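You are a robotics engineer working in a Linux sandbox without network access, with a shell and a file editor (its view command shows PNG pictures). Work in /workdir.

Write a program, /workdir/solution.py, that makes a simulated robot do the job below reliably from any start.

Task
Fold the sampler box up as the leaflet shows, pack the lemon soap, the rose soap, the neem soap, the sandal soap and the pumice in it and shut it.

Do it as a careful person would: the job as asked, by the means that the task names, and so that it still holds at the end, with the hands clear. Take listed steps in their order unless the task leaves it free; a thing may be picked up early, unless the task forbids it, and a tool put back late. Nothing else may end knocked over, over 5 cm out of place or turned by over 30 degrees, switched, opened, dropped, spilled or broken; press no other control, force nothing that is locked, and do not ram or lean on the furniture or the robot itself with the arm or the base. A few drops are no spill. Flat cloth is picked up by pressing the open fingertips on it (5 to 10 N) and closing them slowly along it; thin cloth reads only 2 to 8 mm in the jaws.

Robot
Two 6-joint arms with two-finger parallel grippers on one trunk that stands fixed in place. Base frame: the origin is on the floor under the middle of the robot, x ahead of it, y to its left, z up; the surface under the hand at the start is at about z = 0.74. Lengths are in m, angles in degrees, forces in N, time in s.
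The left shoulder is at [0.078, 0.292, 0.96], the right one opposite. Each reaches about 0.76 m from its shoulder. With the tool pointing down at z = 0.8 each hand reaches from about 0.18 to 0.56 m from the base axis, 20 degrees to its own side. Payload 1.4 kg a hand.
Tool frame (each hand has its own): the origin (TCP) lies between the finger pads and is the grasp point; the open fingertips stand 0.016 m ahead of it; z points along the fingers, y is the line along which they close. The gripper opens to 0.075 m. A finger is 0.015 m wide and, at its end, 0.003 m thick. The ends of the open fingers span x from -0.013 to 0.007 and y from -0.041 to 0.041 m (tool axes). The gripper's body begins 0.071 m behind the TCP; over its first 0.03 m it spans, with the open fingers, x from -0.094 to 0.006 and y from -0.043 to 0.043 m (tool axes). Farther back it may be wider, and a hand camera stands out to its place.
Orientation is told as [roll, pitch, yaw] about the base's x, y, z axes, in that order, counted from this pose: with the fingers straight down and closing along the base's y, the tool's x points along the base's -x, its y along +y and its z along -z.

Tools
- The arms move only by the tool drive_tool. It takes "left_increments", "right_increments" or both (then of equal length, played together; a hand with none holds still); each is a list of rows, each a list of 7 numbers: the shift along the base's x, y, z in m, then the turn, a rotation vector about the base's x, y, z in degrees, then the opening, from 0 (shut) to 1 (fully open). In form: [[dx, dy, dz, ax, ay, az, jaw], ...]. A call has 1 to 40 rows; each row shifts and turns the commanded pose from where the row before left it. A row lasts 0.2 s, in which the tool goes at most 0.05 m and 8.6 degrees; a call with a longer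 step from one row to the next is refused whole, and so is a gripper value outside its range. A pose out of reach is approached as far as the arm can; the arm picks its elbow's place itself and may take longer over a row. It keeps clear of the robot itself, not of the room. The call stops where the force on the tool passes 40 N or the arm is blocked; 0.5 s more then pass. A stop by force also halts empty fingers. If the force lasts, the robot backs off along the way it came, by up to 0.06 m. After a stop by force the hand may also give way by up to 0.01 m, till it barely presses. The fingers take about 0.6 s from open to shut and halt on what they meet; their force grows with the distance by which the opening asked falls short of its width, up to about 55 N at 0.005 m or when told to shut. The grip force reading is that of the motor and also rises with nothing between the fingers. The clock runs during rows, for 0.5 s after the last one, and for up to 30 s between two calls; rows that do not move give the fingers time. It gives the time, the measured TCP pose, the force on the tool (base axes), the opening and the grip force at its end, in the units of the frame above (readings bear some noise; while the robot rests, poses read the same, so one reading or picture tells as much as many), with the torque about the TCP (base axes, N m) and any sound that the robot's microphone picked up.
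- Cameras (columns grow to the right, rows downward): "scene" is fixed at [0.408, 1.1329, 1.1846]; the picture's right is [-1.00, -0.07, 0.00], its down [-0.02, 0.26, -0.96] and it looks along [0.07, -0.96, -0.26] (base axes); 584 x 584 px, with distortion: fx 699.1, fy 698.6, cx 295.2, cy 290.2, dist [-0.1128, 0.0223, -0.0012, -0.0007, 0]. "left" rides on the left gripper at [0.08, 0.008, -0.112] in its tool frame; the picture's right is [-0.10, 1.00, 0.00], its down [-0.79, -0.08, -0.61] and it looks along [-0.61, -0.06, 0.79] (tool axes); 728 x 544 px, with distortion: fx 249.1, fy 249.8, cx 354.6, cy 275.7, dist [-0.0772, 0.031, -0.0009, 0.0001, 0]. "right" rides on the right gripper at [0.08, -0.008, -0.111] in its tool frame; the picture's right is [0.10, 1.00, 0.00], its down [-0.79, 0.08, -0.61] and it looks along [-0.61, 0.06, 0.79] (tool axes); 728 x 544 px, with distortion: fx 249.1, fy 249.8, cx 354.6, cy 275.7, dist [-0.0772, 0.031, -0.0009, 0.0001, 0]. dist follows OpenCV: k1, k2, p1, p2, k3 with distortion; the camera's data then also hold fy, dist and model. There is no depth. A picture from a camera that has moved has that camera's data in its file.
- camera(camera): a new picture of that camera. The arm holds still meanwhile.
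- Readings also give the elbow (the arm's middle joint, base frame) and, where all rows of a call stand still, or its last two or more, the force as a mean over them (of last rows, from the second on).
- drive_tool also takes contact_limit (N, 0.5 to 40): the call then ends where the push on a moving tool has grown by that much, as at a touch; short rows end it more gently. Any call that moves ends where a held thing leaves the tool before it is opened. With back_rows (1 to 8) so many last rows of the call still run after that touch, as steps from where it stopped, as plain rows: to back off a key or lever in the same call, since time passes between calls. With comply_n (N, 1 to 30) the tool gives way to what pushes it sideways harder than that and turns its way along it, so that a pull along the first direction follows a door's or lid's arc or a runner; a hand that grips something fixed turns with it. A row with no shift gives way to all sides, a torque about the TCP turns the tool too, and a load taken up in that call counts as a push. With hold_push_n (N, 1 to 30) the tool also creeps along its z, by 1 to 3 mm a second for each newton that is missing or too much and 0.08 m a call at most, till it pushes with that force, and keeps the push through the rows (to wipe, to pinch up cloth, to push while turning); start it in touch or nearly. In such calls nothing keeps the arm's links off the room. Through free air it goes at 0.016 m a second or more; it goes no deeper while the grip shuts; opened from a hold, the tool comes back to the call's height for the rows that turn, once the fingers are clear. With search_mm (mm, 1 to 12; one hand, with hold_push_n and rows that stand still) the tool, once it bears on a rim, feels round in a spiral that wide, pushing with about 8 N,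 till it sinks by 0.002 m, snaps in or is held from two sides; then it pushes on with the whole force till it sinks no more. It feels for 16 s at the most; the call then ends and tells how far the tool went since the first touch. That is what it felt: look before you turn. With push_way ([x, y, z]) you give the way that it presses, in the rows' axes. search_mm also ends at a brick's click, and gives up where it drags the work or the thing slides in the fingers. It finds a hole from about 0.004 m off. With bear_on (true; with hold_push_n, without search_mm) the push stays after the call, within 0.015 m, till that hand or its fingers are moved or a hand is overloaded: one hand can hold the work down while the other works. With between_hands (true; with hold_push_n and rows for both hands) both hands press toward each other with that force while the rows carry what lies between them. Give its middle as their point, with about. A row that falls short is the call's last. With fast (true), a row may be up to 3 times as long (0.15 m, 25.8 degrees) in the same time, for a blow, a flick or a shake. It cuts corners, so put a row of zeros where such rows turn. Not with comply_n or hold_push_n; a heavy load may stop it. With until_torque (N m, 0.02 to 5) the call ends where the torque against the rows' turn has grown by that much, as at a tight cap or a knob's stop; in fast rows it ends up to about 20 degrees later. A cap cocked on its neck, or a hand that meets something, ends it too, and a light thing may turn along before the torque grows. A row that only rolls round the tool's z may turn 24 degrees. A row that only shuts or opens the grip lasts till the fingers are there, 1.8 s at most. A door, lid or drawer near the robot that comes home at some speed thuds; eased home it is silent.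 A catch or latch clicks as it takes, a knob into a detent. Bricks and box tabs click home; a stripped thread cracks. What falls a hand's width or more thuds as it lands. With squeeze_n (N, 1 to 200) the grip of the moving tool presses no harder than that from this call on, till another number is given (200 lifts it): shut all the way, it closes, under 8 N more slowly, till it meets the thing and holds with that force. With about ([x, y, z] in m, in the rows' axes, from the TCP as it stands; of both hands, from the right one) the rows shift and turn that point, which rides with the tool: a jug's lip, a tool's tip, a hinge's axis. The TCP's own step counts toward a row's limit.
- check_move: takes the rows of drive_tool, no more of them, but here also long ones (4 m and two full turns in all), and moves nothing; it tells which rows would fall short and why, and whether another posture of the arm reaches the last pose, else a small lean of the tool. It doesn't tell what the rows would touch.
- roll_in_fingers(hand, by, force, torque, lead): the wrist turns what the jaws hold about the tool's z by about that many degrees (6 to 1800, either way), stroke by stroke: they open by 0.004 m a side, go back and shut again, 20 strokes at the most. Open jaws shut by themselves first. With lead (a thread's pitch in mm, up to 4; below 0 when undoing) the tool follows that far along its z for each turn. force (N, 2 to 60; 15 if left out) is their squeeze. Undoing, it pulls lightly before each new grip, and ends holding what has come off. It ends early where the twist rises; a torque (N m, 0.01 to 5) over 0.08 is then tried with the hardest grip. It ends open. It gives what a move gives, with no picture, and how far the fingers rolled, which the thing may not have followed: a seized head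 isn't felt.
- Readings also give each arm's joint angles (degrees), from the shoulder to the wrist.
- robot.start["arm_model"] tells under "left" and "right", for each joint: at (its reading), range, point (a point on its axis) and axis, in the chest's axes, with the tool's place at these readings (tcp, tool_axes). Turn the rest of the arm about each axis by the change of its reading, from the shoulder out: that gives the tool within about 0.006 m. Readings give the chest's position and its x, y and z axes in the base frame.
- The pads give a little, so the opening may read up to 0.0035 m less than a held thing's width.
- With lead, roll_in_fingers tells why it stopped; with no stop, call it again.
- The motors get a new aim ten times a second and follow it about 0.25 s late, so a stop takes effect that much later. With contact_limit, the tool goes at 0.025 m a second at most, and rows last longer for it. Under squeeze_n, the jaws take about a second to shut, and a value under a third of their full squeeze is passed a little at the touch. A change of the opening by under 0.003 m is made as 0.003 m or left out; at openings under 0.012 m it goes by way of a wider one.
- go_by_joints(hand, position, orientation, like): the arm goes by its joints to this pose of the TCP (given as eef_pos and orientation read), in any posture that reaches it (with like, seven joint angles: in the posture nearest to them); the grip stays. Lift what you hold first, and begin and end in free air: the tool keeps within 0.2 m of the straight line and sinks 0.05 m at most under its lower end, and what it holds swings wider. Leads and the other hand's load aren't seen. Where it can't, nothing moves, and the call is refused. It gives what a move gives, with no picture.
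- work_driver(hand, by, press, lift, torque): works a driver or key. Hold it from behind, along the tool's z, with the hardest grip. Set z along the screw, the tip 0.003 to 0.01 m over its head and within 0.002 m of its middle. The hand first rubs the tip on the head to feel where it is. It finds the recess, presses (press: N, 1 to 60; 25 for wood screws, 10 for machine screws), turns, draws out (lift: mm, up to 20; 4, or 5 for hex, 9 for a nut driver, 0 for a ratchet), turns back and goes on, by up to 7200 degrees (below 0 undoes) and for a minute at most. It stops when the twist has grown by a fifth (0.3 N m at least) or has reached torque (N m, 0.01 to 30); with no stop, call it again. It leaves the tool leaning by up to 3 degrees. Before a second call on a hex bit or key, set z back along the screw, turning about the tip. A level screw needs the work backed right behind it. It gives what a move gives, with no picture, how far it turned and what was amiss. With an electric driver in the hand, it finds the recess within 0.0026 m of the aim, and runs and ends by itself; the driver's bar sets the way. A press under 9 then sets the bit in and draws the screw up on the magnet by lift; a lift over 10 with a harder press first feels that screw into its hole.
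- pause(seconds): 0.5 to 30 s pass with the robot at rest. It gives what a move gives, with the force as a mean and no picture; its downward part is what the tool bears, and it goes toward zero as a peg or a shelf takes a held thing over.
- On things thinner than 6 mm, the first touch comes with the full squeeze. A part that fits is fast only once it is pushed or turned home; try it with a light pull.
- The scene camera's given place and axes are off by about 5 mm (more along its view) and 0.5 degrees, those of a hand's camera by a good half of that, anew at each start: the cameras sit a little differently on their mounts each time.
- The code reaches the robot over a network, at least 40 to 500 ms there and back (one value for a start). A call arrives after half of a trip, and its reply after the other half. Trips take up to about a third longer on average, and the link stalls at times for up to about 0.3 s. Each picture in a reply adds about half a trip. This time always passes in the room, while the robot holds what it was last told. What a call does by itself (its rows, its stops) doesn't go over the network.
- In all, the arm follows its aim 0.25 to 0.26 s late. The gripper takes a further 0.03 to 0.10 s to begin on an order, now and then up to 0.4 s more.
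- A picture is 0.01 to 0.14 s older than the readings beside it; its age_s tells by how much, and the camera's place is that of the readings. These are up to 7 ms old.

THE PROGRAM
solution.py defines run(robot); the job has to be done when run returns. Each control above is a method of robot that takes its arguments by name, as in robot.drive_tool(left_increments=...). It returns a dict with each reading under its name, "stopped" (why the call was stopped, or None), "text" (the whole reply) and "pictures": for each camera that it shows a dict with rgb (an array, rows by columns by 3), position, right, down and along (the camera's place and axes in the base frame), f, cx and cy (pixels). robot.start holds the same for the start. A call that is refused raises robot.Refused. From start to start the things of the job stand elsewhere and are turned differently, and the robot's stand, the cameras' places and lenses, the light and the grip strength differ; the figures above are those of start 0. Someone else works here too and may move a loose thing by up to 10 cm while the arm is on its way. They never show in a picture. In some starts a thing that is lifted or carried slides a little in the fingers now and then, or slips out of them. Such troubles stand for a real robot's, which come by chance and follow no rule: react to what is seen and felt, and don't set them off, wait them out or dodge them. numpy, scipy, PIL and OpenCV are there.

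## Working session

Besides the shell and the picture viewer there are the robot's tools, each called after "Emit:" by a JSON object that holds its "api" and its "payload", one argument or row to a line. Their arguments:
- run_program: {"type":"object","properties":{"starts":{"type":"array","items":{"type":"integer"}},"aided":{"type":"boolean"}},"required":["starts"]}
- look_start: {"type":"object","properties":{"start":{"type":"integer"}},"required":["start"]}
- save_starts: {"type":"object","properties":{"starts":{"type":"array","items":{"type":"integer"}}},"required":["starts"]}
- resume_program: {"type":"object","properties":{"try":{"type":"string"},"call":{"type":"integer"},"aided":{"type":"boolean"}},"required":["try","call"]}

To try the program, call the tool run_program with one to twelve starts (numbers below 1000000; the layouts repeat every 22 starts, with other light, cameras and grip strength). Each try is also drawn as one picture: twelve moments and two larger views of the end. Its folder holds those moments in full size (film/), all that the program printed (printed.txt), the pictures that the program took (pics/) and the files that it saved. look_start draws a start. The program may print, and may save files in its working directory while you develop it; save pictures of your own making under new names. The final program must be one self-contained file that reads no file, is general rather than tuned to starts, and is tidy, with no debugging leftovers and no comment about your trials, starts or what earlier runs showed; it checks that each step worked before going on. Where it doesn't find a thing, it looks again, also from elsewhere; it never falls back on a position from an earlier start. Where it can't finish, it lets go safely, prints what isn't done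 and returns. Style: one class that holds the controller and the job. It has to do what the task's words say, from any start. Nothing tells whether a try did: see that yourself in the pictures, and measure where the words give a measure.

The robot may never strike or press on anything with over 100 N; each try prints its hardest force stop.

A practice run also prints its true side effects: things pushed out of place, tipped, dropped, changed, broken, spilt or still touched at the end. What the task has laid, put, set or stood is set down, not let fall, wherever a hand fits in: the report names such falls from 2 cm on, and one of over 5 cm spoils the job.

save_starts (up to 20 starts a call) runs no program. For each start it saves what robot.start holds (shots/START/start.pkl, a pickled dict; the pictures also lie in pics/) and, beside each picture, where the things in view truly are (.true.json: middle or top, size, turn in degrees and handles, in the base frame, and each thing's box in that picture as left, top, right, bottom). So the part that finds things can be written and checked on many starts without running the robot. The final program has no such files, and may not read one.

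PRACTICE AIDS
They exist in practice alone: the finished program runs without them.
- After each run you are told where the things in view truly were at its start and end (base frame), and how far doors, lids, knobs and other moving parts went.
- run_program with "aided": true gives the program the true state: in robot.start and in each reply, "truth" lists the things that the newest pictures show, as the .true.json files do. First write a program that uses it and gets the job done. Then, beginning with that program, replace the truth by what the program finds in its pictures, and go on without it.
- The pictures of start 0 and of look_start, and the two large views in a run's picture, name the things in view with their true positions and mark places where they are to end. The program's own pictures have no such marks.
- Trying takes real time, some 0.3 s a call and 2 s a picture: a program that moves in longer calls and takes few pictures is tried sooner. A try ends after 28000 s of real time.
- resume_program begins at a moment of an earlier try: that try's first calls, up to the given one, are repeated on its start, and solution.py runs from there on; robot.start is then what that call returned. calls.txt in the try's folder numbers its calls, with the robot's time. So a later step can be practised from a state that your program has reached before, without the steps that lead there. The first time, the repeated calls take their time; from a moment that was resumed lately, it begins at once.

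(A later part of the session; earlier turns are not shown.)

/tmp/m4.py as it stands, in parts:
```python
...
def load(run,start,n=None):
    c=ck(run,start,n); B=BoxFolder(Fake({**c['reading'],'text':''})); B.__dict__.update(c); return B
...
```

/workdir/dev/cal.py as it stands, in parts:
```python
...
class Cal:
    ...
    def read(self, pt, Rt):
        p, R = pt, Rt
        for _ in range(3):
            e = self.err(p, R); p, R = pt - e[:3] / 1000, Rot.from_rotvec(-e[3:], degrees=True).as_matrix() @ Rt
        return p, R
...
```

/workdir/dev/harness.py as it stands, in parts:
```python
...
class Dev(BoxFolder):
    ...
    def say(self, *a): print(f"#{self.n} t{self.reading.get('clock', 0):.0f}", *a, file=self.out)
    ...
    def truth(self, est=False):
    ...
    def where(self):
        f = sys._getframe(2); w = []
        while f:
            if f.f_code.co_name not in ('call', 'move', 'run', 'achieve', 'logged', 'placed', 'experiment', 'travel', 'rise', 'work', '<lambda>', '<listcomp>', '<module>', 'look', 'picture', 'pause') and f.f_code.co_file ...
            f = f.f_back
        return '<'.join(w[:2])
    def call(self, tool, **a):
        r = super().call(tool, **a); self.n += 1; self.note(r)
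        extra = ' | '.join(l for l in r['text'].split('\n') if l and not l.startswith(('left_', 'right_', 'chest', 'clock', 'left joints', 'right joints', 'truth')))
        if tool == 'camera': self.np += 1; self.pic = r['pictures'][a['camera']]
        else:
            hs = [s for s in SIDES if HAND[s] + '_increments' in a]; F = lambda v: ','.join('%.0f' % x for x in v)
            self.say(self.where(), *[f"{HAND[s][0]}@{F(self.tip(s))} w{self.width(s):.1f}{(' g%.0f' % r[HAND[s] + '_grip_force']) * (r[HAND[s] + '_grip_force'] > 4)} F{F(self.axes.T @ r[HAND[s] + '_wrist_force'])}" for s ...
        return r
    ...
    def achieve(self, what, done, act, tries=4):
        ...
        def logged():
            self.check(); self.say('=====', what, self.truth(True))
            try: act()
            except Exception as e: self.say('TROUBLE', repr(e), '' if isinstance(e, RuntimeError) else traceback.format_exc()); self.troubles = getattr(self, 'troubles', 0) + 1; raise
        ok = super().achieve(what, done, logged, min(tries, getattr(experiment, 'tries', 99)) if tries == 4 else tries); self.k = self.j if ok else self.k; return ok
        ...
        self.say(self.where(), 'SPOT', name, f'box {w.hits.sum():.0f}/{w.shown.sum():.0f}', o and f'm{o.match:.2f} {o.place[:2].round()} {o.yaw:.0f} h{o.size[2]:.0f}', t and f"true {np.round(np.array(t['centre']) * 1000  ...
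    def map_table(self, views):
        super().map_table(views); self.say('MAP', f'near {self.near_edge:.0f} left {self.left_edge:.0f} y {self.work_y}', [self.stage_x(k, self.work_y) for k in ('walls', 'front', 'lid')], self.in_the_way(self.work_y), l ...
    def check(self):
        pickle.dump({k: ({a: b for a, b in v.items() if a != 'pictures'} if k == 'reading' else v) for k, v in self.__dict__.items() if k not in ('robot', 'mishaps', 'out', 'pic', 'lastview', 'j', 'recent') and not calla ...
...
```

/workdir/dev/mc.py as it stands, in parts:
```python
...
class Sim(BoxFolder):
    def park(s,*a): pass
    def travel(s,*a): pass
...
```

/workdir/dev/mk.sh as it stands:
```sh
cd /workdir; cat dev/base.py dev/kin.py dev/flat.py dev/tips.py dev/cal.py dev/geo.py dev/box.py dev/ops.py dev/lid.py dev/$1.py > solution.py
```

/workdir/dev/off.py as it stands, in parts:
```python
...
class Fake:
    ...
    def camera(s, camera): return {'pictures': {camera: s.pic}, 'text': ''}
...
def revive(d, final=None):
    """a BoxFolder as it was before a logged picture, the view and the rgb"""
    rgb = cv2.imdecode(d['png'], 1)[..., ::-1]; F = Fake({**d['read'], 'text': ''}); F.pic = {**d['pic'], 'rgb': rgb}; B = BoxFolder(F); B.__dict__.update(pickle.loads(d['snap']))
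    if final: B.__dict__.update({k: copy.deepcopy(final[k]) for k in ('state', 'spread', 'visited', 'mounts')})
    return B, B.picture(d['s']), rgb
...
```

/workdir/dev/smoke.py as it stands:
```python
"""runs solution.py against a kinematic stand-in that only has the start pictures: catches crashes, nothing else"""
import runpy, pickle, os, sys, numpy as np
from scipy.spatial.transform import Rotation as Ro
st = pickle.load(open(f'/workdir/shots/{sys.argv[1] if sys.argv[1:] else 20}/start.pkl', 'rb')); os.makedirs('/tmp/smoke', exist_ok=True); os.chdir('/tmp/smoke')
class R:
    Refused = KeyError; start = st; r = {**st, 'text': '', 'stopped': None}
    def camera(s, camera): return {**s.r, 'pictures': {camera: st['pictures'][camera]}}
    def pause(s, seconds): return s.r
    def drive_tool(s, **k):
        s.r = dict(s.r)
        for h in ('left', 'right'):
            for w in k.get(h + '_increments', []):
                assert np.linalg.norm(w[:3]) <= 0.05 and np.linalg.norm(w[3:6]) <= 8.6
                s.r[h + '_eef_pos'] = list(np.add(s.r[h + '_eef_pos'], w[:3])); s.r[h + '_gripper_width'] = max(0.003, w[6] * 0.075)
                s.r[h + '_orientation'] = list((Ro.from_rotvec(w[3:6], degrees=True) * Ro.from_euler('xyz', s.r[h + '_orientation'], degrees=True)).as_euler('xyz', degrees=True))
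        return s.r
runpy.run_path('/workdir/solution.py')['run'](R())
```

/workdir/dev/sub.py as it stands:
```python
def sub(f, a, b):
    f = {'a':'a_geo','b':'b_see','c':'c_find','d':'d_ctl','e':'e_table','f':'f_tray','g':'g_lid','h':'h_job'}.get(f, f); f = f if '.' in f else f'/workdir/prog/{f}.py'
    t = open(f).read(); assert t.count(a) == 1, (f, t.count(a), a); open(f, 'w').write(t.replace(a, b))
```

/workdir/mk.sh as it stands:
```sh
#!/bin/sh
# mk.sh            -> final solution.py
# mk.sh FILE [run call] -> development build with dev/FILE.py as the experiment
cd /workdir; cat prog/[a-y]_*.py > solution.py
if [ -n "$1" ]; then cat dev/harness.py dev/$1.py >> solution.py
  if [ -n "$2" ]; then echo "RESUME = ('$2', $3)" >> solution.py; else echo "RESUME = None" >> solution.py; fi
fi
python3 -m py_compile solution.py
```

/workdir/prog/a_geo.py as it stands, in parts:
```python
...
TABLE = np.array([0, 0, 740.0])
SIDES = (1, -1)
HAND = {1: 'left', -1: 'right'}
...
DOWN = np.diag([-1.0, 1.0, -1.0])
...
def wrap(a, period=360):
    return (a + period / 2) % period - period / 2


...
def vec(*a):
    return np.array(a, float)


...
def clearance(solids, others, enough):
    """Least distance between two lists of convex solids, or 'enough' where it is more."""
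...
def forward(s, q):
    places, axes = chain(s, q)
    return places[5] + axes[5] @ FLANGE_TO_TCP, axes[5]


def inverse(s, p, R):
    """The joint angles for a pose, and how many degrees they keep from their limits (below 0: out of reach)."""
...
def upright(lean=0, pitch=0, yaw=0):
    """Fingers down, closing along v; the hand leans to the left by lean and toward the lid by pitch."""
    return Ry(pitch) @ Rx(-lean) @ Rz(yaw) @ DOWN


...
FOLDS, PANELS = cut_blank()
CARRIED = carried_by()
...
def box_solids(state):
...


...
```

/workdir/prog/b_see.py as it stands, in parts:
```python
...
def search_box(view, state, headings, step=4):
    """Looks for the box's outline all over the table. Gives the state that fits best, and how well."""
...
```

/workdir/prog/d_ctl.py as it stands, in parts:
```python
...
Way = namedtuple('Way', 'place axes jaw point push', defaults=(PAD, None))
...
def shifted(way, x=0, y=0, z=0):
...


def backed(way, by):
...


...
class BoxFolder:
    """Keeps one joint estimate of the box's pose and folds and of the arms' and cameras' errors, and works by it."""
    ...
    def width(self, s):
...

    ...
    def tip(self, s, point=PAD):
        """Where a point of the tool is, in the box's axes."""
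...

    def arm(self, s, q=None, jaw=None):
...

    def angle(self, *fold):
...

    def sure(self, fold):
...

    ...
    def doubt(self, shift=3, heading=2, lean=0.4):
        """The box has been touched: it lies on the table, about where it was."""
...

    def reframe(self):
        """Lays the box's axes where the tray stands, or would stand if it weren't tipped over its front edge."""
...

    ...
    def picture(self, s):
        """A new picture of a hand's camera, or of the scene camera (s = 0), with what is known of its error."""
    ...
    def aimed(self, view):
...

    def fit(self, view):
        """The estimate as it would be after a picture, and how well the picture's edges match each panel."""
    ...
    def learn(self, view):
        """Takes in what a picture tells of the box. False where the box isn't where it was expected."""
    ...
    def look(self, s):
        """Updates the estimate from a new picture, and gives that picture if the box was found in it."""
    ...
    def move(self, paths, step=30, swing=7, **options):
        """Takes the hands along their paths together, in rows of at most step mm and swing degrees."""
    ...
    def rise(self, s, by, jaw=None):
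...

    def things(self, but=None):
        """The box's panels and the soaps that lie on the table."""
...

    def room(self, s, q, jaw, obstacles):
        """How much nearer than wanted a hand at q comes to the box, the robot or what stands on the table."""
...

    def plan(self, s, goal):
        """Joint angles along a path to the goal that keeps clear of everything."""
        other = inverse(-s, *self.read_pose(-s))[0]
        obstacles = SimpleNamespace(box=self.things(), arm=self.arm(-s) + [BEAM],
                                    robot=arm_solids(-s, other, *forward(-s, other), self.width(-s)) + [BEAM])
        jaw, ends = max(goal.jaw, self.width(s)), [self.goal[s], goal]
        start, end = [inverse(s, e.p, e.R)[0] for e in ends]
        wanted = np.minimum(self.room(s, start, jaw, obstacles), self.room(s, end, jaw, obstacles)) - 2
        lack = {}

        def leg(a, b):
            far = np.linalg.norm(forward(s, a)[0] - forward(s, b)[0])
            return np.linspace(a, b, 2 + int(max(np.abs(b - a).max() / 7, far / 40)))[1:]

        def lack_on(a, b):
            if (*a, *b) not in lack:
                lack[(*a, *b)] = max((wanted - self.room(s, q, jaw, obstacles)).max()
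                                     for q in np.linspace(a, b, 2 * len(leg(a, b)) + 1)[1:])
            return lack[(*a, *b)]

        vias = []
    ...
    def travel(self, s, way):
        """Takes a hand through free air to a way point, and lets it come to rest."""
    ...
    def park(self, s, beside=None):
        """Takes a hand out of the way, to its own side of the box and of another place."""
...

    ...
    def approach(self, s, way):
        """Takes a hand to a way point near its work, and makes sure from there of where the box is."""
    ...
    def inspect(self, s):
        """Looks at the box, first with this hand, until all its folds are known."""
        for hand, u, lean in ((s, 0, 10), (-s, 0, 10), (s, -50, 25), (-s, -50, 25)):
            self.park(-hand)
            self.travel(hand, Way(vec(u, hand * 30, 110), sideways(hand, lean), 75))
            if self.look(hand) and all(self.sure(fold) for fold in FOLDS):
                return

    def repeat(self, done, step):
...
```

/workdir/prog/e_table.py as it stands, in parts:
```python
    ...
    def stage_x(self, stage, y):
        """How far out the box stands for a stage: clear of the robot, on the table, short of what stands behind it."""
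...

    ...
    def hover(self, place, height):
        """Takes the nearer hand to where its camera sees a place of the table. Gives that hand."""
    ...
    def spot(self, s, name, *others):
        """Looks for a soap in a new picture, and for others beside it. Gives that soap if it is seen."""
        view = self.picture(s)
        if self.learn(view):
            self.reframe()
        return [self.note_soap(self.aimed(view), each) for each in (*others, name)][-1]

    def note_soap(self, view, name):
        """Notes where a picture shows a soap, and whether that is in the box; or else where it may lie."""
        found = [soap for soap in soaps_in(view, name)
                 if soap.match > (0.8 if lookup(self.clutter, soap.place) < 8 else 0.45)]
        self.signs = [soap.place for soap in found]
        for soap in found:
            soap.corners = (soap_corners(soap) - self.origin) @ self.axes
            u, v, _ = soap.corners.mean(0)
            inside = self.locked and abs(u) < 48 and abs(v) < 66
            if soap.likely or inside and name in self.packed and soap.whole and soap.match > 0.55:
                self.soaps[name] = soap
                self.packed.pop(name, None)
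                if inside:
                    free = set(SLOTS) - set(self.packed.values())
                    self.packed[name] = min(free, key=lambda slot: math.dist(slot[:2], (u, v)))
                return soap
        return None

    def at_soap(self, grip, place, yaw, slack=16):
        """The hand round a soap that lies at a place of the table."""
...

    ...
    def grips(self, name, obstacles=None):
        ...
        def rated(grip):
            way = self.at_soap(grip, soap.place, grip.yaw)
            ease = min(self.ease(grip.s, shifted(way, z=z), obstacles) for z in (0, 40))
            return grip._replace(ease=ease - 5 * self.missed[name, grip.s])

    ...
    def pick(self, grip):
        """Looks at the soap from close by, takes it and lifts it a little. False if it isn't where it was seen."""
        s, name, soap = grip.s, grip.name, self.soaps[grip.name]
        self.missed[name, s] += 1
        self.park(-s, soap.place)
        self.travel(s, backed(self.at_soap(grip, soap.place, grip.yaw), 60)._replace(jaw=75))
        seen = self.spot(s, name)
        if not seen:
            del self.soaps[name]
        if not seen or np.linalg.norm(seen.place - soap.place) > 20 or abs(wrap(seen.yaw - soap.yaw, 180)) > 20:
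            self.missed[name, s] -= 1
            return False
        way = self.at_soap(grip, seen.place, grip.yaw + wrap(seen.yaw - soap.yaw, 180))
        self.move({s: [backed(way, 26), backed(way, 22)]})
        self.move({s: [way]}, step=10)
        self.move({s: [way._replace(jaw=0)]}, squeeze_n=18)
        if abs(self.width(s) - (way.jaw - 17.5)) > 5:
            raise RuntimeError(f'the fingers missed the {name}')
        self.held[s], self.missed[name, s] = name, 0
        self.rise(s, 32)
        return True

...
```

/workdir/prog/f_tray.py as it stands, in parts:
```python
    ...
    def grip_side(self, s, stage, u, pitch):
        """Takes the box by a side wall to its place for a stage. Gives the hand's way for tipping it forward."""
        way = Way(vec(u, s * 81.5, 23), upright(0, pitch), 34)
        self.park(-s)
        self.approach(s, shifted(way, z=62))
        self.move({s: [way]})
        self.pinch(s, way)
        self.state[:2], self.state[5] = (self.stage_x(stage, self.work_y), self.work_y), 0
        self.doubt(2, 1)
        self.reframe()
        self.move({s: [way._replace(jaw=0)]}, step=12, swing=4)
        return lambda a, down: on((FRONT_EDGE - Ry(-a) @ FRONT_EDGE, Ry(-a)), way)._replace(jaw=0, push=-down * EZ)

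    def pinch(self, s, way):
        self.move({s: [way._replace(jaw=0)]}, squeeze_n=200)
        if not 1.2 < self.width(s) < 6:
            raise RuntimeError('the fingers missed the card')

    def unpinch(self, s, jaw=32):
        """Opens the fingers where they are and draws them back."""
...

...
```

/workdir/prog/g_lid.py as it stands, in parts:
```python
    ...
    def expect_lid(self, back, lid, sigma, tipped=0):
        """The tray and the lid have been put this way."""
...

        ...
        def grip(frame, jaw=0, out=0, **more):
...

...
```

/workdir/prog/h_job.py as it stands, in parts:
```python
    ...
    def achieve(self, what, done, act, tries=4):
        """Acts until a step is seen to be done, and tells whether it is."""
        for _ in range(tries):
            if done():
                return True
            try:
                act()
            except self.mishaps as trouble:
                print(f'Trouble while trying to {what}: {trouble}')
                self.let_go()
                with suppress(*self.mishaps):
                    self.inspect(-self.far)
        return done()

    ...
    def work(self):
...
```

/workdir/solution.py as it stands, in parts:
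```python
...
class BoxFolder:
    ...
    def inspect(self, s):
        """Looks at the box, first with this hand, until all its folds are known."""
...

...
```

```bash
cd /workdir
grep -n "def clearance" -A32 prog/a_geo.py; grep -n "def arm_solids" -A28 prog/a_geo.py; cat dev/off.py; sed -n 815,845p solution.py
```

```text
86:def clearance(solids, others, enough):
87-    """Least distance between two lists of convex solids, or 'enough' where it is more."""
88-    if not solids or not others:
89-        return enough
90-    (lo, hi), (lo2, hi2) = [[np.array([f(p, 0) for p in ps]) for f in (np.min, np.max)] for ps in (solids, others)]
91-    apart = np.linalg.norm(np.maximum(0, np.maximum(lo[:, None] - hi2, lo2 - hi[:, None])), axis=2)
92-    for k in np.argsort(apart, axis=None):
93-        i, j = divmod(k, len(others))
94-        if apart[i, j] >= enough or enough < 0.5:
95-            break
96-        enough = min(enough, gap(solids[i], others[j]))
97-    return enough
98-
99-
100-# ---------------------------------------------------------------- the arms
101-
102-JOINT_LOW, JOINT_HIGH = vec(-148, -88, 2, -88, 2, -118), vec(173, 118, 175, 88, 178, 118)
103-JOINT_STIFFNESS = vec(320, 380, 300, 20, 15, 10) * 1000
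104-FLANGE_TO_TCP = vec(44, 0, 166.3)
105-TIP = vec(0, 0, 16)
106-PAD = vec(-2, 0, 16)
107-FINGER = [(16, -8, 4, 2.5), (-8, -28, 5, 6.5), (-28, -46, 6, 15), (-40, -58, 6, 20), (-56, -94, 6, 24)]
108-GRIPPER = [cuboid((-96, 8), (-43, 43), (-62, -92)), rod((-44, 0, -92), (-44, 0, -195), 31),
109-           cuboid((-15, 75), (-10, 10), (-112, -124)), cuboid((72, 102), (-18, 18), (-103, -133))]
110-WRIST_MOTOR = rod((-100, 0, 0), (30, 0, 0), 32)
111-WRIST_LINK = cuboid((-35, 35), (-35, 35), (-30, 60))
112-FOREARM = cuboid((-88, -32), (-30, 30), (30, 245))
113-BEAM = cuboid((-200, 155), (-500, 500), (32, 113))
114-BEAM_FRONT = [cuboid((100, 150), (y, y + 50), (32, 110)) for y in range(-500, 500, 50)]
115-
116-
117-def chain(s, q):
118-    """The place and the axes of each of an arm's six joints."""
197:def arm_solids(s, q, p, R, jaw):
198-    """The gripper at pose p, R and the links of its arm."""
199-    places, axes = chain(s, q)
200-    links = [places[4] + WRIST_MOTOR @ axes[3].T, places[3] + WRIST_LINK @ axes[3].T, places[2] + FOREARM @ axes[2].T]
201-    return [p + part @ R.T for part in finger_solids(jaw) + GRIPPER] + links
202-
203-
204-def upright(lean=0, pitch=0, yaw=0):
205-    """Fingers down, closing along v; the hand leans to the left by lean and toward the lid by pitch."""
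206-    return Ry(pitch) @ Rx(-lean) @ Rz(yaw) @ DOWN
207-
208-
209-def sideways(s, lean, pitch=0):
210-    """Fingers down, closing along u, camera outward; the hand leans out to its own side."""
211-    return upright(s * lean, pitch, -90 * s)
212-
213-
214-# ---------------------------------------------------------------- the box
215-
216-def mirrored(half):
217-    return half + [(u, -v) for u, v in half[::-1]]
218-
219-
220-def cut_blank():
221-    """Each panel: its parent, a point of its crease, the way from there into the panel, its flat outline."""
222-    panels = {
223-        'base': (None, (0, 0), (0, 0), mirrored([(-64.5, 81.5), (64.5, 81.5)])),
224-        'front': ('base', (-64.5, 0), (-1, 0), mirrored([(-113.6, 83), (-64.5, 83)])),
225-        'top': ('front', (-113.6, 0), (-1, 0), mirrored([(-120.2, 79.3), (-113.6, 79.3)])),
"""offline helpers for the real program"""
import pickle, glob, json, time, os, sys, copy
exec(''.join(open(f).read() for f in sorted(glob.glob('/workdir/prog/[a-y]_*.py'))))
np.set_printoptions(precision=1, suppress=True, linewidth=220)
TN = {'front wall': 'front', 'wall top': 'top', 'inner wall': 'inner', 'back wall': 'back', 'lid': 'lid', 'lid flap': 'flap'}
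for _s in SIDES: TN.update({f'{HAND[_s]} side': ('side', _s), f'{HAND[_s]} front ear': ('ear', _s, -1), f'{HAND[_s]} back ear': ('ear', _s, 1), f'{HAND[_s]} lid wing': ('wing', _s)})
AB = ['', 'F', 'T', 'I', 'B', 'L', 'P', 'sl', 'fl', 'bl', 'wl', 'sr', 'fr', 'br', 'wr']
def rundir(n, start='*'): return sorted(glob.glob('/workdir/runs/*'))[-1] if n == 'last' else glob.glob(f'/workdir/runs/{int(n):03d}_start{start}')[0]
def png_for(d, meta):
    for f in glob.glob(d + '/pics/*.json'):
        j = json.load(open(f))
        if np.allclose(j.get('position', 9), meta['position'], atol=2e-4) and abs(j.get('age_s', 0) - meta.get('age_s', 0)) < 1e-6: return f[:-5] + '.png'
class Fake:
    class Refused(Exception): pass
    def __init__(s, read): s.start = read
    def camera(s, camera): return {'pictures': {camera: s.pic}, 'text': ''}
def overlay(B, view, rgb, k=2, state=None):
    a = B.aimed(view); im = cv2.resize(np.ascontiguousarray(rgb[..., ::-1]), None, fx=k, fy=k, interpolation=cv2.INTER_CUBIC)
    m = cv2.resize(np.isfinite(view.screen).astype(np.uint8), None, fx=k, fy=k); cv2.drawContours(im, cv2.findContours(m, cv2.RETR_LIST, 1)[0], -1, (120, 60, 0), 1)
    e = seen_edges(a, B.state if state is None else state, np.ones(len(EDGES.panel), bool))
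    for p, o in zip(e.pixel, e.outline): cv2.circle(im, tuple(np.round(((p + 0.5) * k - 0.5) * 16).astype(int)), 20, (0, 0, 255) if o else (0, 255, 0), -1, cv2.LINE_AA, 4)
    return im
def sheet(ims, c=2, f='/workdir/v/a.png'):
    h, w = max(i.shape[0] for i in ims), max(i.shape[1] for i in ims); ims = [np.pad(i, ((0, h - i.shape[0]), (0, w - i.shape[1]), (0, 0))) for i in ims]
    while len(ims) % c: ims.append(ims[0] * 0)
    cv2.imwrite(f, np.vstack([np.hstack(ims[i:i + c]) for i in range(0, len(ims), c)]))
import types; sys.modules['sol'] = types.ModuleType('sol'); sys.modules['sol'].Goal = Goal; sys.modules['sol'].Way = Way
def lk(run, start, n=None):
    fs = sorted(glob.glob(rundir(run, start) + '/lk/*.pkl')); return [int(os.path.basename(f)[:4]) for f in fs] if n is None else pickle.load(open(rundir(run, start) + f'/lk/{n:04d}.pkl', 'rb'))
def revive(d, final=None):
    """a BoxFolder as it was before a logged picture, the view and the rgb"""
    rgb = cv2.imdecode(d['png'], 1)[..., ::-1]; F = Fake({**d['read'], 'text': ''}); F.pic = {**d['pic'], 'rgb': rgb}; B = BoxFolder(F); B.__dict__.update(pickle.loads(d['snap']))
    if final: B.__dict__.update({k: copy.deepcopy(final[k]) for k in ('state', 'spread', 'visited', 'mounts')})
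    return B, B.picture(d['s']), rgb
def ck(run, start, n=None):
    fs = sorted(glob.glob(rundir(run, start) + '/ck/*.pkl'), key=lambda f: int(os.path.basename(f)[:-4])); return pickle.load(open(fs[-1] if n is None else rundir(run, start) + f'/ck/{n}.pkl', 'rb'))
        M = np.zeros((6, len(self.state)))
        M[:, CAMERA_MODES[s]] = error_modes(s, q)
        visited = self.visited[s]
        if not visited.q:
            return M, 1.0
        weights = visited.whiten @ likeness(visited.q, [q])[:, 0]
        M[:, visited.columns] = np.kron(weights, np.diag(LOCAL_ERROR))
        return M, max(0, 1 - weights @ weights)

    def visit(self, s, q):
        """Adds the local error at a new posture to the state."""
        if self.error_map(s, q)[1] > 0.08:
            visited = self.visited[s]
            visited.q.append(q)
            visited.columns += range(len(self.state), len(self.state) + 6)
            visited.whiten = np.linalg.inv(np.linalg.cholesky(likeness(visited.q, visited.q)))
            self.state, self.spread = np.r_[self.state, np.zeros(6)], block_diag(self.spread, np.eye(6))

    def true_pose(self, s, p, R):
        error = self.error_map(s, inverse(s, p, R)[0])[0] @ self.state
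        return p + error[:3], turn(error[3:]) @ R

    def tip(self, s, point=PAD):
        """Where a point of the tool is, in the box's axes."""
        p, R = self.true_pose(s, *self.read_pose(s))
        return self.axes.T @ (p + R @ point - self.origin)

    def arm(self, s, q=None, jaw=None):
        q = inverse(s, *self.read_pose(s))[0] if q is None else q
        return arm_solids(s, q, *self.true_pose(s, *forward(s, q)), self.width(s) if jaw is None else jaw)
```

```bash
cd /workdir && cat > /tmp/t2.py <<'E'
exec(open('/workdir/dev/off.py').read())
from multiprocessing import Pool
from collections import defaultdict
def one(f):
    d=pickle.load(open(f,'rb'))
    if not d['s']: return None
    B=BoxFolder(Fake({**d['read'],'text':''})); B.__dict__.update(pickle.loads(d['snap'])); s=d['s']
    sol=B.arm(s)
    return d['where'], clearance(sol,box_solids(B.state),15), f
fs=[f for r in (101,106,107) for f in glob.glob(f'/workdir/runs/{r}_start*/lk/*.pkl')]
with Pool(os.cpu_count()) as P: R=[r for r in P.map(one,fs,8) if r]
G=defaultdict(list)
for w,c,f in R: G[w].append(c)
for w,c in sorted(G.items()):
    if min(c)<12: print(w,len(c),np.round(sorted(c)[:8]))
E
time python3 /tmp/t2.py; nproc
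```

```text
approach:4<grip_side:4 81 [ 8. 15. 15. 15. 15. 15. 15. 15.]
spot:2<spot:1 259 [ 3. 15. 15. 15. 15. 15. 15. 15.]
2
real	0m15.837s
user	0m5.028s
sys	0m1.836s
```

```bash
cd /workdir && python3 - <<'E'
exec(open('/workdir/dev/sub.py').read())
sub('d',"""        wanted = np.minimum(self.room(s, start, jaw, obstacles), self.room(s, end, jaw, obstacles)) - 2
        lack = {}
""","""        rooms, lack = [self.room(s, q, jaw, obstacles) for q in (start, end)], {}
""")
sub('d',"""        def lack_on(a, b):
            if (*a, *b) not in lack:
                lack[(*a, *b)] = max((wanted - self.room(s, q, jaw, obstacles)).max()
                                     for q in np.linspace(a, b, 2 * len(leg(a, b)) + 1)[1:])
            return lack[(*a, *b)]
""","""        def lack_at(q):
            # A path may be as cramped as its ends are, but it may graze the box only near them.
            wanted, p = np.minimum(*rooms), forward(s, q)[0]
            wanted[0] = max(wanted[0], min(10, *(room[0] + 0.15 * math.dist(p, e.p) for room, e in zip(rooms, ends))))
            return (wanted - 2 - self.room(s, q, jaw, obstacles)).max()

        def lack_on(a, b):
            if (*a, *b) not in lack:
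                lack[(*a, *b)] = max(map(lack_at, np.linspace(a, b, 2 * len(leg(a, b)) + 1)[1:]))
            return lack[(*a, *b)]
""")
sub('d',"""            if self.look(hand) and all(self.sure(fold) for fold in FOLDS):
                return
""","""            if (self.look(hand) or self.look_about()) and all(self.sure(fold) for fold in FOLDS):
                return

    def look_about(self):
        \"\"\"Looks for a box that isn't where it was expected: from high above, then with the scene camera.\"\"\"
        s = self.hover(self.origin, 210)
        if self.look(s):
            return True
        self.park(s)
        return bool(self.look(0))
""")
sub('e',"""            ease = min(self.ease(grip.s, shifted(way, z=z), obstacles) for z in (0, 40))
""","""            descent = shifted(way, z=58)._replace(jaw=75), shifted(way, z=30), way
            ease = min(self.ease(grip.s, each, obstacles) for each in descent)
""")
sub('e',"""        self.travel(s, backed(self.at_soap(grip, soap.place, grip.yaw), 60)._replace(jaw=75))
""","""        self.travel(s, shifted(self.at_soap(grip, soap.place, grip.yaw), z=58)._replace(jaw=75))
""")
sub('e',"""[backed(way, 26), backed(way, 22)]""","""[shifted(way, z=26), shifted(way, z=22)]""")
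E
cat > /tmp/t3.py <<'E'
exec(open('/workdir/dev/off.py').read())
from PIL import Image
d='/workdir/runs/113_start154/pics/'
def cam(n):
    f=glob.glob(d+f'{n}_*.json')[0]; j=json.load(open(f)); j['rgb']=np.array(Image.open(f[:-5]+'.png').convert('RGB')); return j,{'left':1,'right':-1,'scene':0}[f[:-5].split('_')[-1]]
def reading(s,j):
    r={'text':''}
    for h in SIDES:
        p,R=vec(280,h*290,150),upright(h*25,0,-h*70)
        if h==s:
            M=np.array([[-0.10*h,1,0],[-0.79,-0.08*h,-0.61],[-0.61,-0.06*h,0.79]]).T; u,_,vt=np.linalg.svd(M); M=u@vt
            R=np.array([j['right'],j['down'],j['along']]).T@M.T; u,_,vt=np.linalg.svd(R); R=u@vt; p=np.array(j['position'])*1000-TABLE-R@vec(80,8*h,-112)
        r[HAND[h]+'_eef_pos']=((p+TABLE)/1000).tolist(); r[HAND[h]+'_orientation']=Rotation.from_matrix(R@DOWN.T).as_euler('xyz',degrees=True).tolist(); r[HAND[h]+'_gripper_width']=0.075
    return r
def at(B,n):
    j,s=cam(n); B.reading=B.robot.start=reading(s,j); B.robot.pic=j; return s
B=BoxFolder(Fake(reading(*cam(405)[::-1]))); B.locked=True
B.state[:20]=np.r_[380,-6,0,0,0,-2,90,81,98,43,14,57,90,90,90,100,90,90,90,100]; B.reframe()
for n in (371,376,385,390,399,405): 
    s=at(B,n); v=B.look(s); print(n,bool(v),B.state[[0,1,5,9,10]])
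keep=copy.deepcopy({k:v for k,v in B.__dict__.items() if k not in('robot','mishaps')})
for n in (414,417,421,424,433,437,445,474,477,490):
    B.__dict__.update(copy.deepcopy(keep)); B.doubt(6,3,1); B.expect_lid(B.angle('back'),B.angle('lid'),15)
    s=at(B,n); f,sc=search_box(B.aimed(B.picture(s)),B.state,np.arange(-42,43,6)); t=time.time(); v=B.look(s); print(n,f[[0,1,5]],round(sc,2),bool(v),B.state[[0,1,5,9,10]],round(time.time()-t,1))
E
python3 /tmp/t3.py
```

```text
371 False [380.  -6.  -2.  43.  14.]
376 True [380.   -6.   -1.9  42.9  14. ]
385 True [379.9  -6.   -1.8  42.7  14. ]
390 True [379.9  -6.   -1.9  42.6  13.9]
399 True [380.   -6.   -2.   42.6  13.9]
405 True [380.   -6.   -2.1  42.5  13.9]
414 [556.  56.  30.] 0.55 True [556.9  62.6  34.   71.6  22.8] 2.0
417 [584.  64.  30.] 0.28 False [380.   -6.   -2.1  42.5  13.9] 2.1
421 [560.  60.  30.] 0.59 False [380.   -6.   -2.1  42.5  13.9] 1.5
424 [588.  64.  36.] 0.24 False [380.   -6.   -2.1  42.5  13.9] 1.4
433 [560.  60.  30.] 0.55 True [559.7  63.6  34.8  71.   22.1] 3.0
437 [584.  64.  30.] 0.27 False [380.   -6.   -2.1  42.5  13.9] 2.0
445 [600.  92.  42.] 0.25 False [380.   -6.   -2.1  42.5  13.9] 1.2
474 [564.  68.  42.] 0.46 True [555.   57.2  35.3   3.6   7.2] 1.6
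477 [568.  40.  12.] 0.27 True [546.5  45.   33.    5.    3.6] 1.6
490 [596.  -4.  18.] 0.42 True [445.2 -50.8  30.    8.5  12.9] 3.0
```

```bash
cd /workdir && python3 - <<'E'
exec(open('/workdir/dev/sub.py').read())
sub('f',"""    def pinch(self, s, way):
""","""    def fetch_tray(self):
        \"\"\"Takes the tray back by a side wall if it has been pushed far off its place.\"\"\"
        def ease(how):
            s, pitch = how
            return min(5, *(self.ease(s, side_grip(s, 0, pitch, z), lid) for z in (0, 62))) + 0.01 * s * off[1]

        if not all(self.angle('side', s) > 55 for s in SIDES):
            return
        off = np.r_[self.origin[:2] - (self.stage_x('lid', self.work_y), self.work_y), wrap(self.state[5])]
        if (np.abs(off) > (45, 40, 14)).any():
            lid = [solid for solid, on_lid in zip(box_solids(self.state), CARRIED[:, FOLDS.index('lid')]) if on_lid]
            s, pitch = max(product(SIDES, (5, -10, -25, -40)), key=ease)
            if ease((s, pitch)) > 0:
                self.grip_side(s, 'lid', 0, pitch)
                self.unpinch(s)
                self.doubt(6, 3)
                self.inspect(s)

    def pinch(self, s, way):
""")
sub('f',"""        way = Way(vec(u, s * 81.5, 23), upright(0, pitch), 34)
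        self.park(-s)
        self.approach(s, shifted(way, z=62))
""","""        way = side_grip(s, u, pitch)
        self.park(-s)
        self.approach(s, side_grip(s, u, pitch, 62))
""")
sub('h',"""            if done():
                return True
            try:
                act()
""","""            try:
                self.fetch_tray()
                if done():
                    return True
                act()
""")
sub('e',"""        view = self.picture(s)
        if self.learn(view):
            self.reframe()
        return [self.note_soap(self.aimed(view), each) for each in (*others, name)][-1]
""","""        view = self.picture(s)
        view.shows_box = self.learn(view)
        if view.shows_box:
            self.reframe()
        return [self.note_soap(self.aimed(view), each) for each in (*others, name)][-1]
""")
sub('e',"""                self.soaps[name] = soap
                self.packed.pop(name, None)
""","""                if inside and not view.shows_box:
                    raise RuntimeError('the box is not to be seen')
                self.soaps[name] = soap
                self.packed.pop(name, None)
""")
E
grep -n "def wing_grip" -B12 -A22 prog/*.py; grep -n "^CARRIED" -B3 -A3 prog/a_geo.py
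```

```text
prog/d_ctl.py-41-
prog/d_ctl.py-42-def backed(way, by):
prog/d_ctl.py-43-    return shifted(way, *(-by * way.axes[:, 2]))
prog/d_ctl.py-44-
prog/d_ctl.py-45-
prog/d_ctl.py-46-def on(frame, way):
prog/d_ctl.py-47-    """A way point given in a frame of its own, in the box's axes."""
prog/d_ctl.py-48-    origin, R = frame
prog/d_ctl.py-49-    push = None if way.push is None else R @ way.push
prog/d_ctl.py-50-    return way._replace(place=origin + R @ way.place, axes=R @ way.axes, push=push)
prog/d_ctl.py-51-
prog/d_ctl.py-52-
prog/d_ctl.py:53:def wing_grip(s, frame, fold=0, jaw=0, out=0, along=62, lean=50, upright_by=0, under=0):
prog/d_ctl.py-54-    """The hand at a wing that is folded so far; out < -12 takes it over the crease, onto the lid itself."""
prog/d_ctl.py-55-    R = Rx(s * fold)
prog/d_ctl.py-56-    place = vec(along, s * 77, -under) + R @ (0, s * (12 + out), 0)
prog/d_ctl.py-57-    return on(frame, Way(place, R @ Ry(90 - upright_by) @ sideways(s, lean), jaw))
prog/d_ctl.py-58-
prog/d_ctl.py-59-
prog/d_ctl.py-60-def flap_grip(s, frame, fold=0, jaw=0, out=0):
prog/d_ctl.py-61-    R = Ry(90 - fold) @ sideways(s, 55)
prog/d_ctl.py-62-    return on(frame, Way(119.2 * EX + Ry(-fold) @ (12, s * 48, 0) - out * R[:, 2], R, jaw))
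prog/d_ctl.py-63-
prog/d_ctl.py-64-
prog/d_ctl.py-65-class BoxFolder:
prog/d_ctl.py-66-    """Keeps one joint estimate of the box's pose and folds and of the arms' and cameras' errors, and works by it."""
prog/d_ctl.py-67-
prog/d_ctl.py-68-    def __init__(self, robot):
prog/d_ctl.py-69-        self.robot, self.reading = robot, robot.start
prog/d_ctl.py-70-        self.mishaps = RuntimeError, ValueError, KeyError, robot.Refused
prog/d_ctl.py-71-        self.goal = {s: Goal(*self.read_pose(s), min(75, self.width(s))) for s in SIDES}
prog/d_ctl.py-72-        self.state = np.r_[400, np.zeros(59)]
prog/d_ctl.py-73-        self.spread = np.diag(np.r_[np.ones(6), np.full(14, 0.5), 5, 5, 5, 0.5, 0.5, 0.5, np.ones(34)] ** 2)
prog/d_ctl.py-74-        self.visited = {s: SimpleNamespace(q=[], columns=[], whiten=None) for s in SIDES}
prog/d_ctl.py-75-        self.mounts, self.recent = {s: [] for s in SIDES}, []
281-
282-
283-FOLDS, PANELS = cut_blank()
284:CARRIED = carried_by()
285-EDGES = edge_samples()
286-NORMALS, OFFSETS = bounding_planes()
287-SLABS = [np.array([[u, v, z] for u, v in panel.outline for z in (0, 3)]) for panel in PANELS]
```

```bash
cd /workdir && grep -h "SPOT" runs/10[1-7]_start*/log.txt | grep -E "\((25|-27)," | awk '{for(i=1;i<=NF;i++) if($i=="box") print $(i+1)}' | awk -F/ '{print $1/($2+0.01), $1}' | sort -n | head -12; grep -h "SPOT" runs/10[1-7]_start*/log.txt | grep -cE "\((25|-27),"
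```

```text
0.82137 115
0.836798 159
0.837144 108
0.88528 193
0.890004 259
0.894955 179
0.895195 188
0.911586 196
0.913741 159
0.926501 164
0.932532 166
0.934856 158
95
```

```bash
cd /workdir && python3 - <<'E'
exec(open('/workdir/dev/sub.py').read())
sub('d',"""def wing_grip(s, frame""","""def side_grip(s, u, pitch, above=0):
    return Way(vec(u, s * 81.5, 23 + above), upright(0, pitch), 34)


def wing_grip(s, frame""")
E
cat > /tmp/t4.py <<'E'
exec(open('/workdir/dev/off.py').read())
from multiprocessing import Pool
def one(f):
    d=pickle.load(open(f,'rb'))
    if not d['s'] or not d['where'].startswith('spot'): return None
    B,v,rgb=revive(d)
    if B.angle('front')<80 or np.abs(B.tip(d['s'])[:2]).max()>70: return None
    ok=B.learn(v); return ok, round(v.fit.surprise), f
fs=[f for r in (101,106,107) for f in glob.glob(f'/workdir/runs/{r}_start*/lk/*.pkl')]
with Pool(os.cpu_count()) as P: R=[r for r in P.map(one,fs,8) if r]
print(len(R),[r for r in R if not r[0]],sorted(r[1] for r in R)[-10:])
E
python3 /tmp/t4.py; sed -n 40,70p dev/mc.py | cut -c1-220
```

```text
95 [] [2, 2, 2, 2, 2, 3, 3, 3, 3, 8]
def trial(a):
    lay,f,seed=a; c=pickle.load(open(f,'rb')); B=Sim(Fake(c['reading']))
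    B.__dict__.update({k:c[k] for k in ('state','spread','visited','soaps','clutter','near_edge','left_edge','origin','axes')}); B.rng=rng=np.random.default_rng(seed*100+lay); B.log=[]
    B.work_y=min(np.arange(-95,96,10.0),key=B.trouble_at) if seed==0 else c['work_y']; B.far=1 if B.work_y<0 else -1
    def nudge():
        names=[n for n in B.soaps if n not in B.packed]; n=names[rng.integers(len(names))]; others=distance_to(footprint(B.things(but=n)))
        for _ in range(50):
            p=B.soaps[n].place+Rz(rng.uniform(0,360))[:,0]*rng.uniform(40,100)
            if lookup(others,p)>38 and lookup(B.clutter,p)>34 and lookup(B.on_table(),p)>35:
                B.soaps[n].place=p; B.soaps[n].yaw=wrap(B.soaps[n].yaw+rng.uniform(-40,40),180); B.log.append(f'({n[:4]} to {p[0]:.0f},{p[1]:.0f})'); return
    try:
        if seed%3==1: nudge()
        for k in range(21):
            if not B.ill_placed(): break
            B.clear_way()
        else: return lay,seed,'ROOM',B.log
        B.log.append('|'); x=B.stage_x('lid',B.work_y)
        B.state[:20]=np.r_[x+rng.uniform(-25,15),B.work_y+rng.uniform(-15,15),0,0,0,rng.uniform(-6,6),90,81,99,rng.uniform(33,45),rng.uniform(12,32),58,90,90,90,100,90,90,90,100]; B.reframe(); B.locked=True
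        B.log.append(f'box {B.state[0]:.0f},{B.state[1]:.0f}')
        if seed%3==2: nudge()
        for k in range(14):
            if len(B.packed)==5: return lay,seed,k,B.log
            B.pack_next()
        return lay,seed,'PACK',B.log
    except RuntimeError as e: return lay,seed,repr(e),B.log
if __name__=='__main__':
    S=sources(); print(sorted(S)); a,b=map(int,sys.argv[1:3])
    with Pool(os.cpu_count()) as P: R=P.map(trial,[(l,f,s) for l,f in sorted(S.items()) for s in range(a,b)],1)
    print(Counter(r[2] for r in R))
    for r in R:
        if not isinstance(r[2],int) or r[2]>6 or any('!' in l for l in r[3]): print(*r[:3],' '.join(r[3][:22]))
```

```bash
cd /workdir && sed -i 's/^    def park(s,\*a): pass/    def park(s,*a): pass\n    def jutting(s): return []/' dev/mc.py && sed -i "s/    print(Counter(r\[2\] for r in R))/    print(Counter(r[2] for r in R), 'slides', sum(any('slide' in l for l in r[3]) for r in R))/" dev/mc.py dev/mc2.py && (time timeout 560 python3 dev/mc.py 0 9 | cut -c1-330)
```

```text
[0, 1, 2, 3, 4, 5, 6, 7, 8, 9, 10, 11, 12, 13, 14, 15, 16, 17, 18, 19, 20, 21]
Counter({5: 121, 6: 74, 7: 3}) slides 53
3 0 7 slide sand | box 356,-53 LEMO ROSE NEEM sand:r609,-247>468,-260,-90 SAND pumi:l625,163>456,192,-90 PUMI
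4 4 7 (pumi to 640,300) | box 387,47 LEMO ROSE NEEM pumi:l640,300>468,300,-90 PUMI sand:r564,-116>444,-156,0 SAND
18 2 7 slide sand | box 392,-72 (rose to 587,-196) NEEM PUMI SAND LEMO slide rose rose:r510,-219>464,-236,0 ROSE
real	6m7.202s
user	11m56.016s
sys	0m1.600s
```

```bash
cd /workdir && (time timeout 560 python3 dev/mc2.py 0 30 | cut -c1-250 | head -40)
```

```text
Counter({1: 535, 2: 123, 3: 2}) slides 37
real	1m10.665s
user	2m18.652s
sys	0m0.463s
```

```bash
cd /workdir && python3 - <<'E'
s=open('dev/harness.py').read()
s=s.replace("""    def map_table(self, views):""","""    def plan(self, s, goal):
        qs = super().plan(s, goal); jaw = max(goal.jaw, self.width(s)); ob = SimpleNamespace(box=self.things(), arm=[], robot=[])
        c = [self.room(s, q, jaw, ob)[0] for q in [inverse(s, self.goal[s].p, self.goal[s].R)[0]] + qs]
        if min(c) < 8: self.say(self.where(), 'TIGHT', ' '.join('%.0f' % x for x in c))
        return qs
    def map_table(self, views):""")
s=s.replace("""            self.check(); self.say('=====', what, self.truth(True))
""","""            self.check(); self.say('=====', what, self.truth(True))
            if hasattr(experiment, 'before'): experiment.before(self, what)
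""")
open('dev/harness.py','w').write(s)
E
cat > dev/x9.py <<'E'
def shove(D, dx, dy, dh):
    s = -D.far; way = side_grip(s, 0, -5)
    D.park(-s); D.approach(s, side_grip(s, 0, -5, 62)); D.move({s: [way]}); D.pinch(s, way)
    old = D.state[[0, 1, 5]].copy()
    D.state[[0, 1, 5]] += (dx, dy, dh); D.reframe(); D.move({s: [way._replace(jaw=0)]}, step=12, swing=4); D.unpinch(s); D.rise(s, 90); D.park(s)
    D.state[[0, 1, 5]] = old; D.reframe(); D.call('camera', camera='scene'); D.say('SHOVED', dx, dy, dh, D.truth(True))
def before(D, what):
    st = D.__dict__.setdefault('shoves', None)
    if st is None:
        k = int(abs(D.work_y)) // 10 % 2
        if os.path.basename(os.getcwd()).endswith('154'): st = {}
        else: st = {'fold the left front ear': (60, 40 * D.far, 20), 'crease': (-20, 70 * D.far, -20), 'fold the lid': (70, 20 * D.far, 22 * D.far), 'pack': (85, 30 * D.far, -20 * D.far), 'shut': (60, 70 * D.far, 25 * D.far)}
        D.shoves = st
    for key in list(st):
        if what.startswith(key) and (key != 'pack' or len(D.packed) == 2): shove(D, *st.pop(key))
def experiment(D):
    D.work()
experiment.before = before
E
sed -i "s/os.path.basename(os.getcwd()).endswith('154')/NOSHOVE/; 1i NOSHOVE = True" dev/x9.py; sh mk.sh x9 && python3 dev/smoke.py 2>&1 | tail -3
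```

```text
            ~~~^^^^^^^^^^
TypeError: bad operand type for abs(): 'NoneType'
```

Emit:
{"api": "run_program", "payload": {
  "starts": [154,161],
  "aided": true
}}

```text
start 154: the program ran to its end; ended at 0 s after 0 calls; force stops 0; side effects: none; picture: runs/115_start154/film.png
truly, at the start (base frame, m): sampler box middle [0.43, -0.001, 0.741], turned -89.0 degrees; lemon soap middle [0.334, 0.196, 0.749], turned 147.0 degrees; sampler box inside top [0.432, -0.001, 0.743], turned -89.0 degrees; rose soap middle [0.461, -0.212, 0.749], turned -100.0 degrees; neem soap middle [0.627, 0.235, 0.749], turned 140.0 degrees; sandal soap middle [0.368, -0.192, 0.749], turned -151.0 degrees; pumice middle [0.493, 0.192, 0.749], turned -55.0 degrees; sampler box right front ear middle [0.34, -0.108, 0.741], turned to -0.0 degrees (shut 90.0, open 0.0); sampler box right side middle [0.431, -0.107, 0.741], turned to -0.0 degrees (shut 90.0, open 0.0); sampler box wall top middle [0.313, -0.002, 0.741], turned to -0.0 degrees (shut 90.0, open 0.0); sampler box front wall middle [0.341, -0.002, 0.741], turned to -0.0 degrees (shut 90.0, open 0.0); sampler box inner wall middle [0.285, -0.002, 0.741], turned to -0.0 degrees (shut 90.0, open 0.0); sampler box right back ear middle [0.52, -0.106, 0.741], turned to 0.0 degrees (shut 90.0, open 0.0); sampler box left front ear middle [0.339, 0.104, 0.741], turned to -0.0 degrees (shut 90.0, open 0.0); sampler box back wall middle [0.519, 0.0, 0.741], turned to -0.0 degrees (shut 90.0, open 0.0); sampler box left side middle [0.429, 0.105, 0.741], turned to -0.0 degrees (shut 90.0, open 0.0)
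truly, at the end (base frame, m): sampler box middle [0.43, -0.001, 0.741], turned -89.0 degrees; lemon soap middle [0.334, 0.196, 0.749], turned 147.0 degrees; sampler box inside top [0.432, -0.001, 0.743], turned -89.0 degrees; rose soap middle [0.461, -0.212, 0.749], turned -100.0 degrees; neem soap middle [0.627, 0.235, 0.749], turned 140.0 degrees; sandal soap middle [0.368, -0.192, 0.749], turned -151.0 degrees; pumice middle [0.493, 0.192, 0.749], turned -55.0 degrees; sampler box right front ear middle [0.34, -0.108, 0.741], turned to -0.0 degrees (shut 90.0, open 0.0); sampler box right side middle [0.431, -0.107, 0.741], turned to -0.0 degrees (shut 90.0, open 0.0); sampler box wall top middle [0.313, -0.002, 0.741], turned to -0.0 degrees (shut 90.0, open 0.0); sampler box front wall middle [0.341, -0.002, 0.741], turned to -0.0 degrees (shut 90.0, open 0.0); sampler box inner wall middle [0.285, -0.002, 0.741], turned to -0.0 degrees (shut 90.0, open 0.0); sampler box right back ear middle [0.52, -0.106, 0.741], turned to 0.0 degrees (shut 90.0, open 0.0); sampler box left front ear middle [0.339, 0.104, 0.741], turned to -0.0 degrees (shut 90.0, open 0.0); sampler box back wall middle [0.519, 0.0, 0.741], turned to -0.0 degrees (shut 90.0, open 0.0); sampler box left side middle [0.429, 0.105, 0.741], turned to -0.0 degrees (shut 90.0, open 0.0)
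truly, parts that move: sampler box right front ear turns from 90 (shut) to 0 (open) degrees: -0 at the start, -0 to -0 on the way, -0 at the end; sampler box right side turns from 90 (shut) to 0 (open) degrees: -0 at the start, -0 to -0 on the way, -0 at the end; sampler box wall top turns from 90 (shut) to 0 (open) degrees: -0 at the start, -0 to -0 on the way, -0 at the end; sampler box front wall turns from 90 (shut) to 0 (open) degrees: -0 at the start, -0 to -0 on the way, -0 at the end; sampler box inner wall turns from 90 (shut) to 0 (open) degrees: -0 at the start, -0 to -0 on the way, -0 at the end; sampler box right back ear turns from 90 (shut) to 0 (open) degrees: 0 at the start, 0 to 0 on the way, 0 at the end; sampler box left front ear turns from 90 (shut) to 0 (open) degrees: -0 at the start, -0 to -0 on the way, -0 at the end; sampler box back wall turns from 90 (shut) to 0 (open) degrees: -0 at the start, -0 to -0 on the way, -0 at the end
 logged
    if hasattr(experiment, 'before'): experiment.before(self, what)
                                      ~~~~~~~~~~~~~~~~~^^^^^^^^^^^^
  File "solution.py", line 2184, in before
    k = int(abs(D.work_y)) // 10 % 2
            ~~~^^^^^^^^^^
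TypeError: bad operand type for abs(): 'NoneType'

start 161: the program ran to its end; ended at 0 s after 0 calls; force stops 0; side effects: none; picture: runs/115_start161/film.png
truly, at the start (base frame, m): sampler box middle [0.395, -0.022, 0.741], turned -103.0 degrees; lemon soap middle [0.366, 0.201, 0.749], turned -100.0 degrees; sampler box inside top [0.397, -0.022, 0.743], turned -103.0 degrees; rose soap middle [0.594, -0.285, 0.749], turned -19.0 degrees; neem soap middle [0.275, 0.199, 0.749], turned -76.0 degrees; sandal soap middle [0.308, -0.264, 0.749], turned -115.0 degrees; pumice middle [0.59, 0.183, 0.749], turned -101.0 degrees; sampler box right front ear middle [0.283, -0.104, 0.741], turned to -0.0 degrees (shut 90.0, open 0.0); sampler box right side middle [0.371, -0.125, 0.741], turned to -0.0 degrees (shut 90.0, open 0.0); sampler box front wall middle [0.308, -0.001, 0.741], turned to -0.0 degrees (shut 90.0, open 0.0); sampler box left front ear middle [0.332, 0.102, 0.741], turned to -0.0 degrees (shut 90.0, open 0.0); sampler box wall top middle [0.281, 0.005, 0.741], turned to -0.0 degrees (shut 90.0, open 0.0); sampler box inner wall middle [0.254, 0.012, 0.741], turned to 0.0 degrees (shut 90.0, open 0.0); sampler box right back ear middle [0.457, -0.145, 0.741], turned to 0.0 degrees (shut 90.0, open 0.0); sampler box left side middle [0.42, 0.082, 0.741], turned to -0.0 degrees (shut 90.0, open 0.0); sampler box back wall middle [0.482, -0.042, 0.741], turned to -0.0 degrees (shut 90.0, open 0.0)
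truly, at the end (base frame, m): sampler box middle [0.395, -0.022, 0.741], turned -103.0 degrees; lemon soap middle [0.366, 0.201, 0.749], turned -100.0 degrees; sampler box inside top [0.397, -0.022, 0.743], turned -103.0 degrees; rose soap middle [0.594, -0.285, 0.749], turned -19.0 degrees; neem soap middle [0.275, 0.199, 0.749], turned -76.0 degrees; sandal soap middle [0.308, -0.264, 0.749], turned -115.0 degrees; pumice middle [0.59, 0.183, 0.749], turned -101.0 degrees; sampler box right front ear middle [0.283, -0.104, 0.741], turned to -0.0 degrees (shut 90.0, open 0.0); sampler box right side middle [0.371, -0.125, 0.741], turned to -0.0 degrees (shut 90.0, open 0.0); sampler box front wall middle [0.308, -0.001, 0.741], turned to -0.0 degrees (shut 90.0, open 0.0); sampler box left front ear middle [0.332, 0.102, 0.741], turned to -0.0 degrees (shut 90.0, open 0.0); sampler box wall top middle [0.281, 0.005, 0.741], turned to -0.0 degrees (shut 90.0, open 0.0); sampler box inner wall middle [0.254, 0.012, 0.741], turned to 0.0 degrees (shut 90.0, open 0.0); sampler box right back ear middle [0.457, -0.145, 0.741], turned to 0.0 degrees (shut 90.0, open 0.0); sampler box left side middle [0.42, 0.082, 0.741], turned to -0.0 degrees (shut 90.0, open 0.0); sampler box back wall middle [0.482, -0.042, 0.741], turned to -0.0 degrees (shut 90.0, open 0.0)
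truly, parts that move: sampler box right front ear turns from 90 (shut) to 0 (open) degrees: -0 at the start, -0 to -0 on the way, -0 at the end; sampler box right side turns from 90 (shut) to 0 (open) degrees: -0 at the start, -0 to -0 on the way, -0 at the end; sampler box front wall turns from 90 (shut) to 0 (open) degrees: -0 at the start, -0 to -0 on the way, -0 at the end; sampler box left front ear turns from 90 (shut) to 0 (open) degrees: -0 at the start, -0 to -0 on the way, -0 at the end; sampler box wall top turns from 90 (shut) to 0 (open) degrees: -0 at the start, -0 to -0 on the way, -0 at the end; sampler box inner wall turns from 90 (shut) to 0 (open) degrees: 0 at the start, 0 to 0 on the way, 0 at the end; sampler box right back ear turns from 90 (shut) to 0 (open) degrees: 0 at the start, 0 to 0 on the way, 0 at the end; sampler box left side turns from 90 (shut) to 0 (open) degrees: -0 at the start, -0 to -0 on the way, -0 at the end
 logged
    if hasattr(experiment, 'before'): experiment.before(self, what)
                                      ~~~~~~~~~~~~~~~~~^^^^^^^^^^^^
  File "solution.py", line 2184, in before
    k = int(abs(D.work_y)) // 10 % 2
            ~~~^^^^^^^^^^
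TypeError: bad operand type for abs(): 'NoneType'
```

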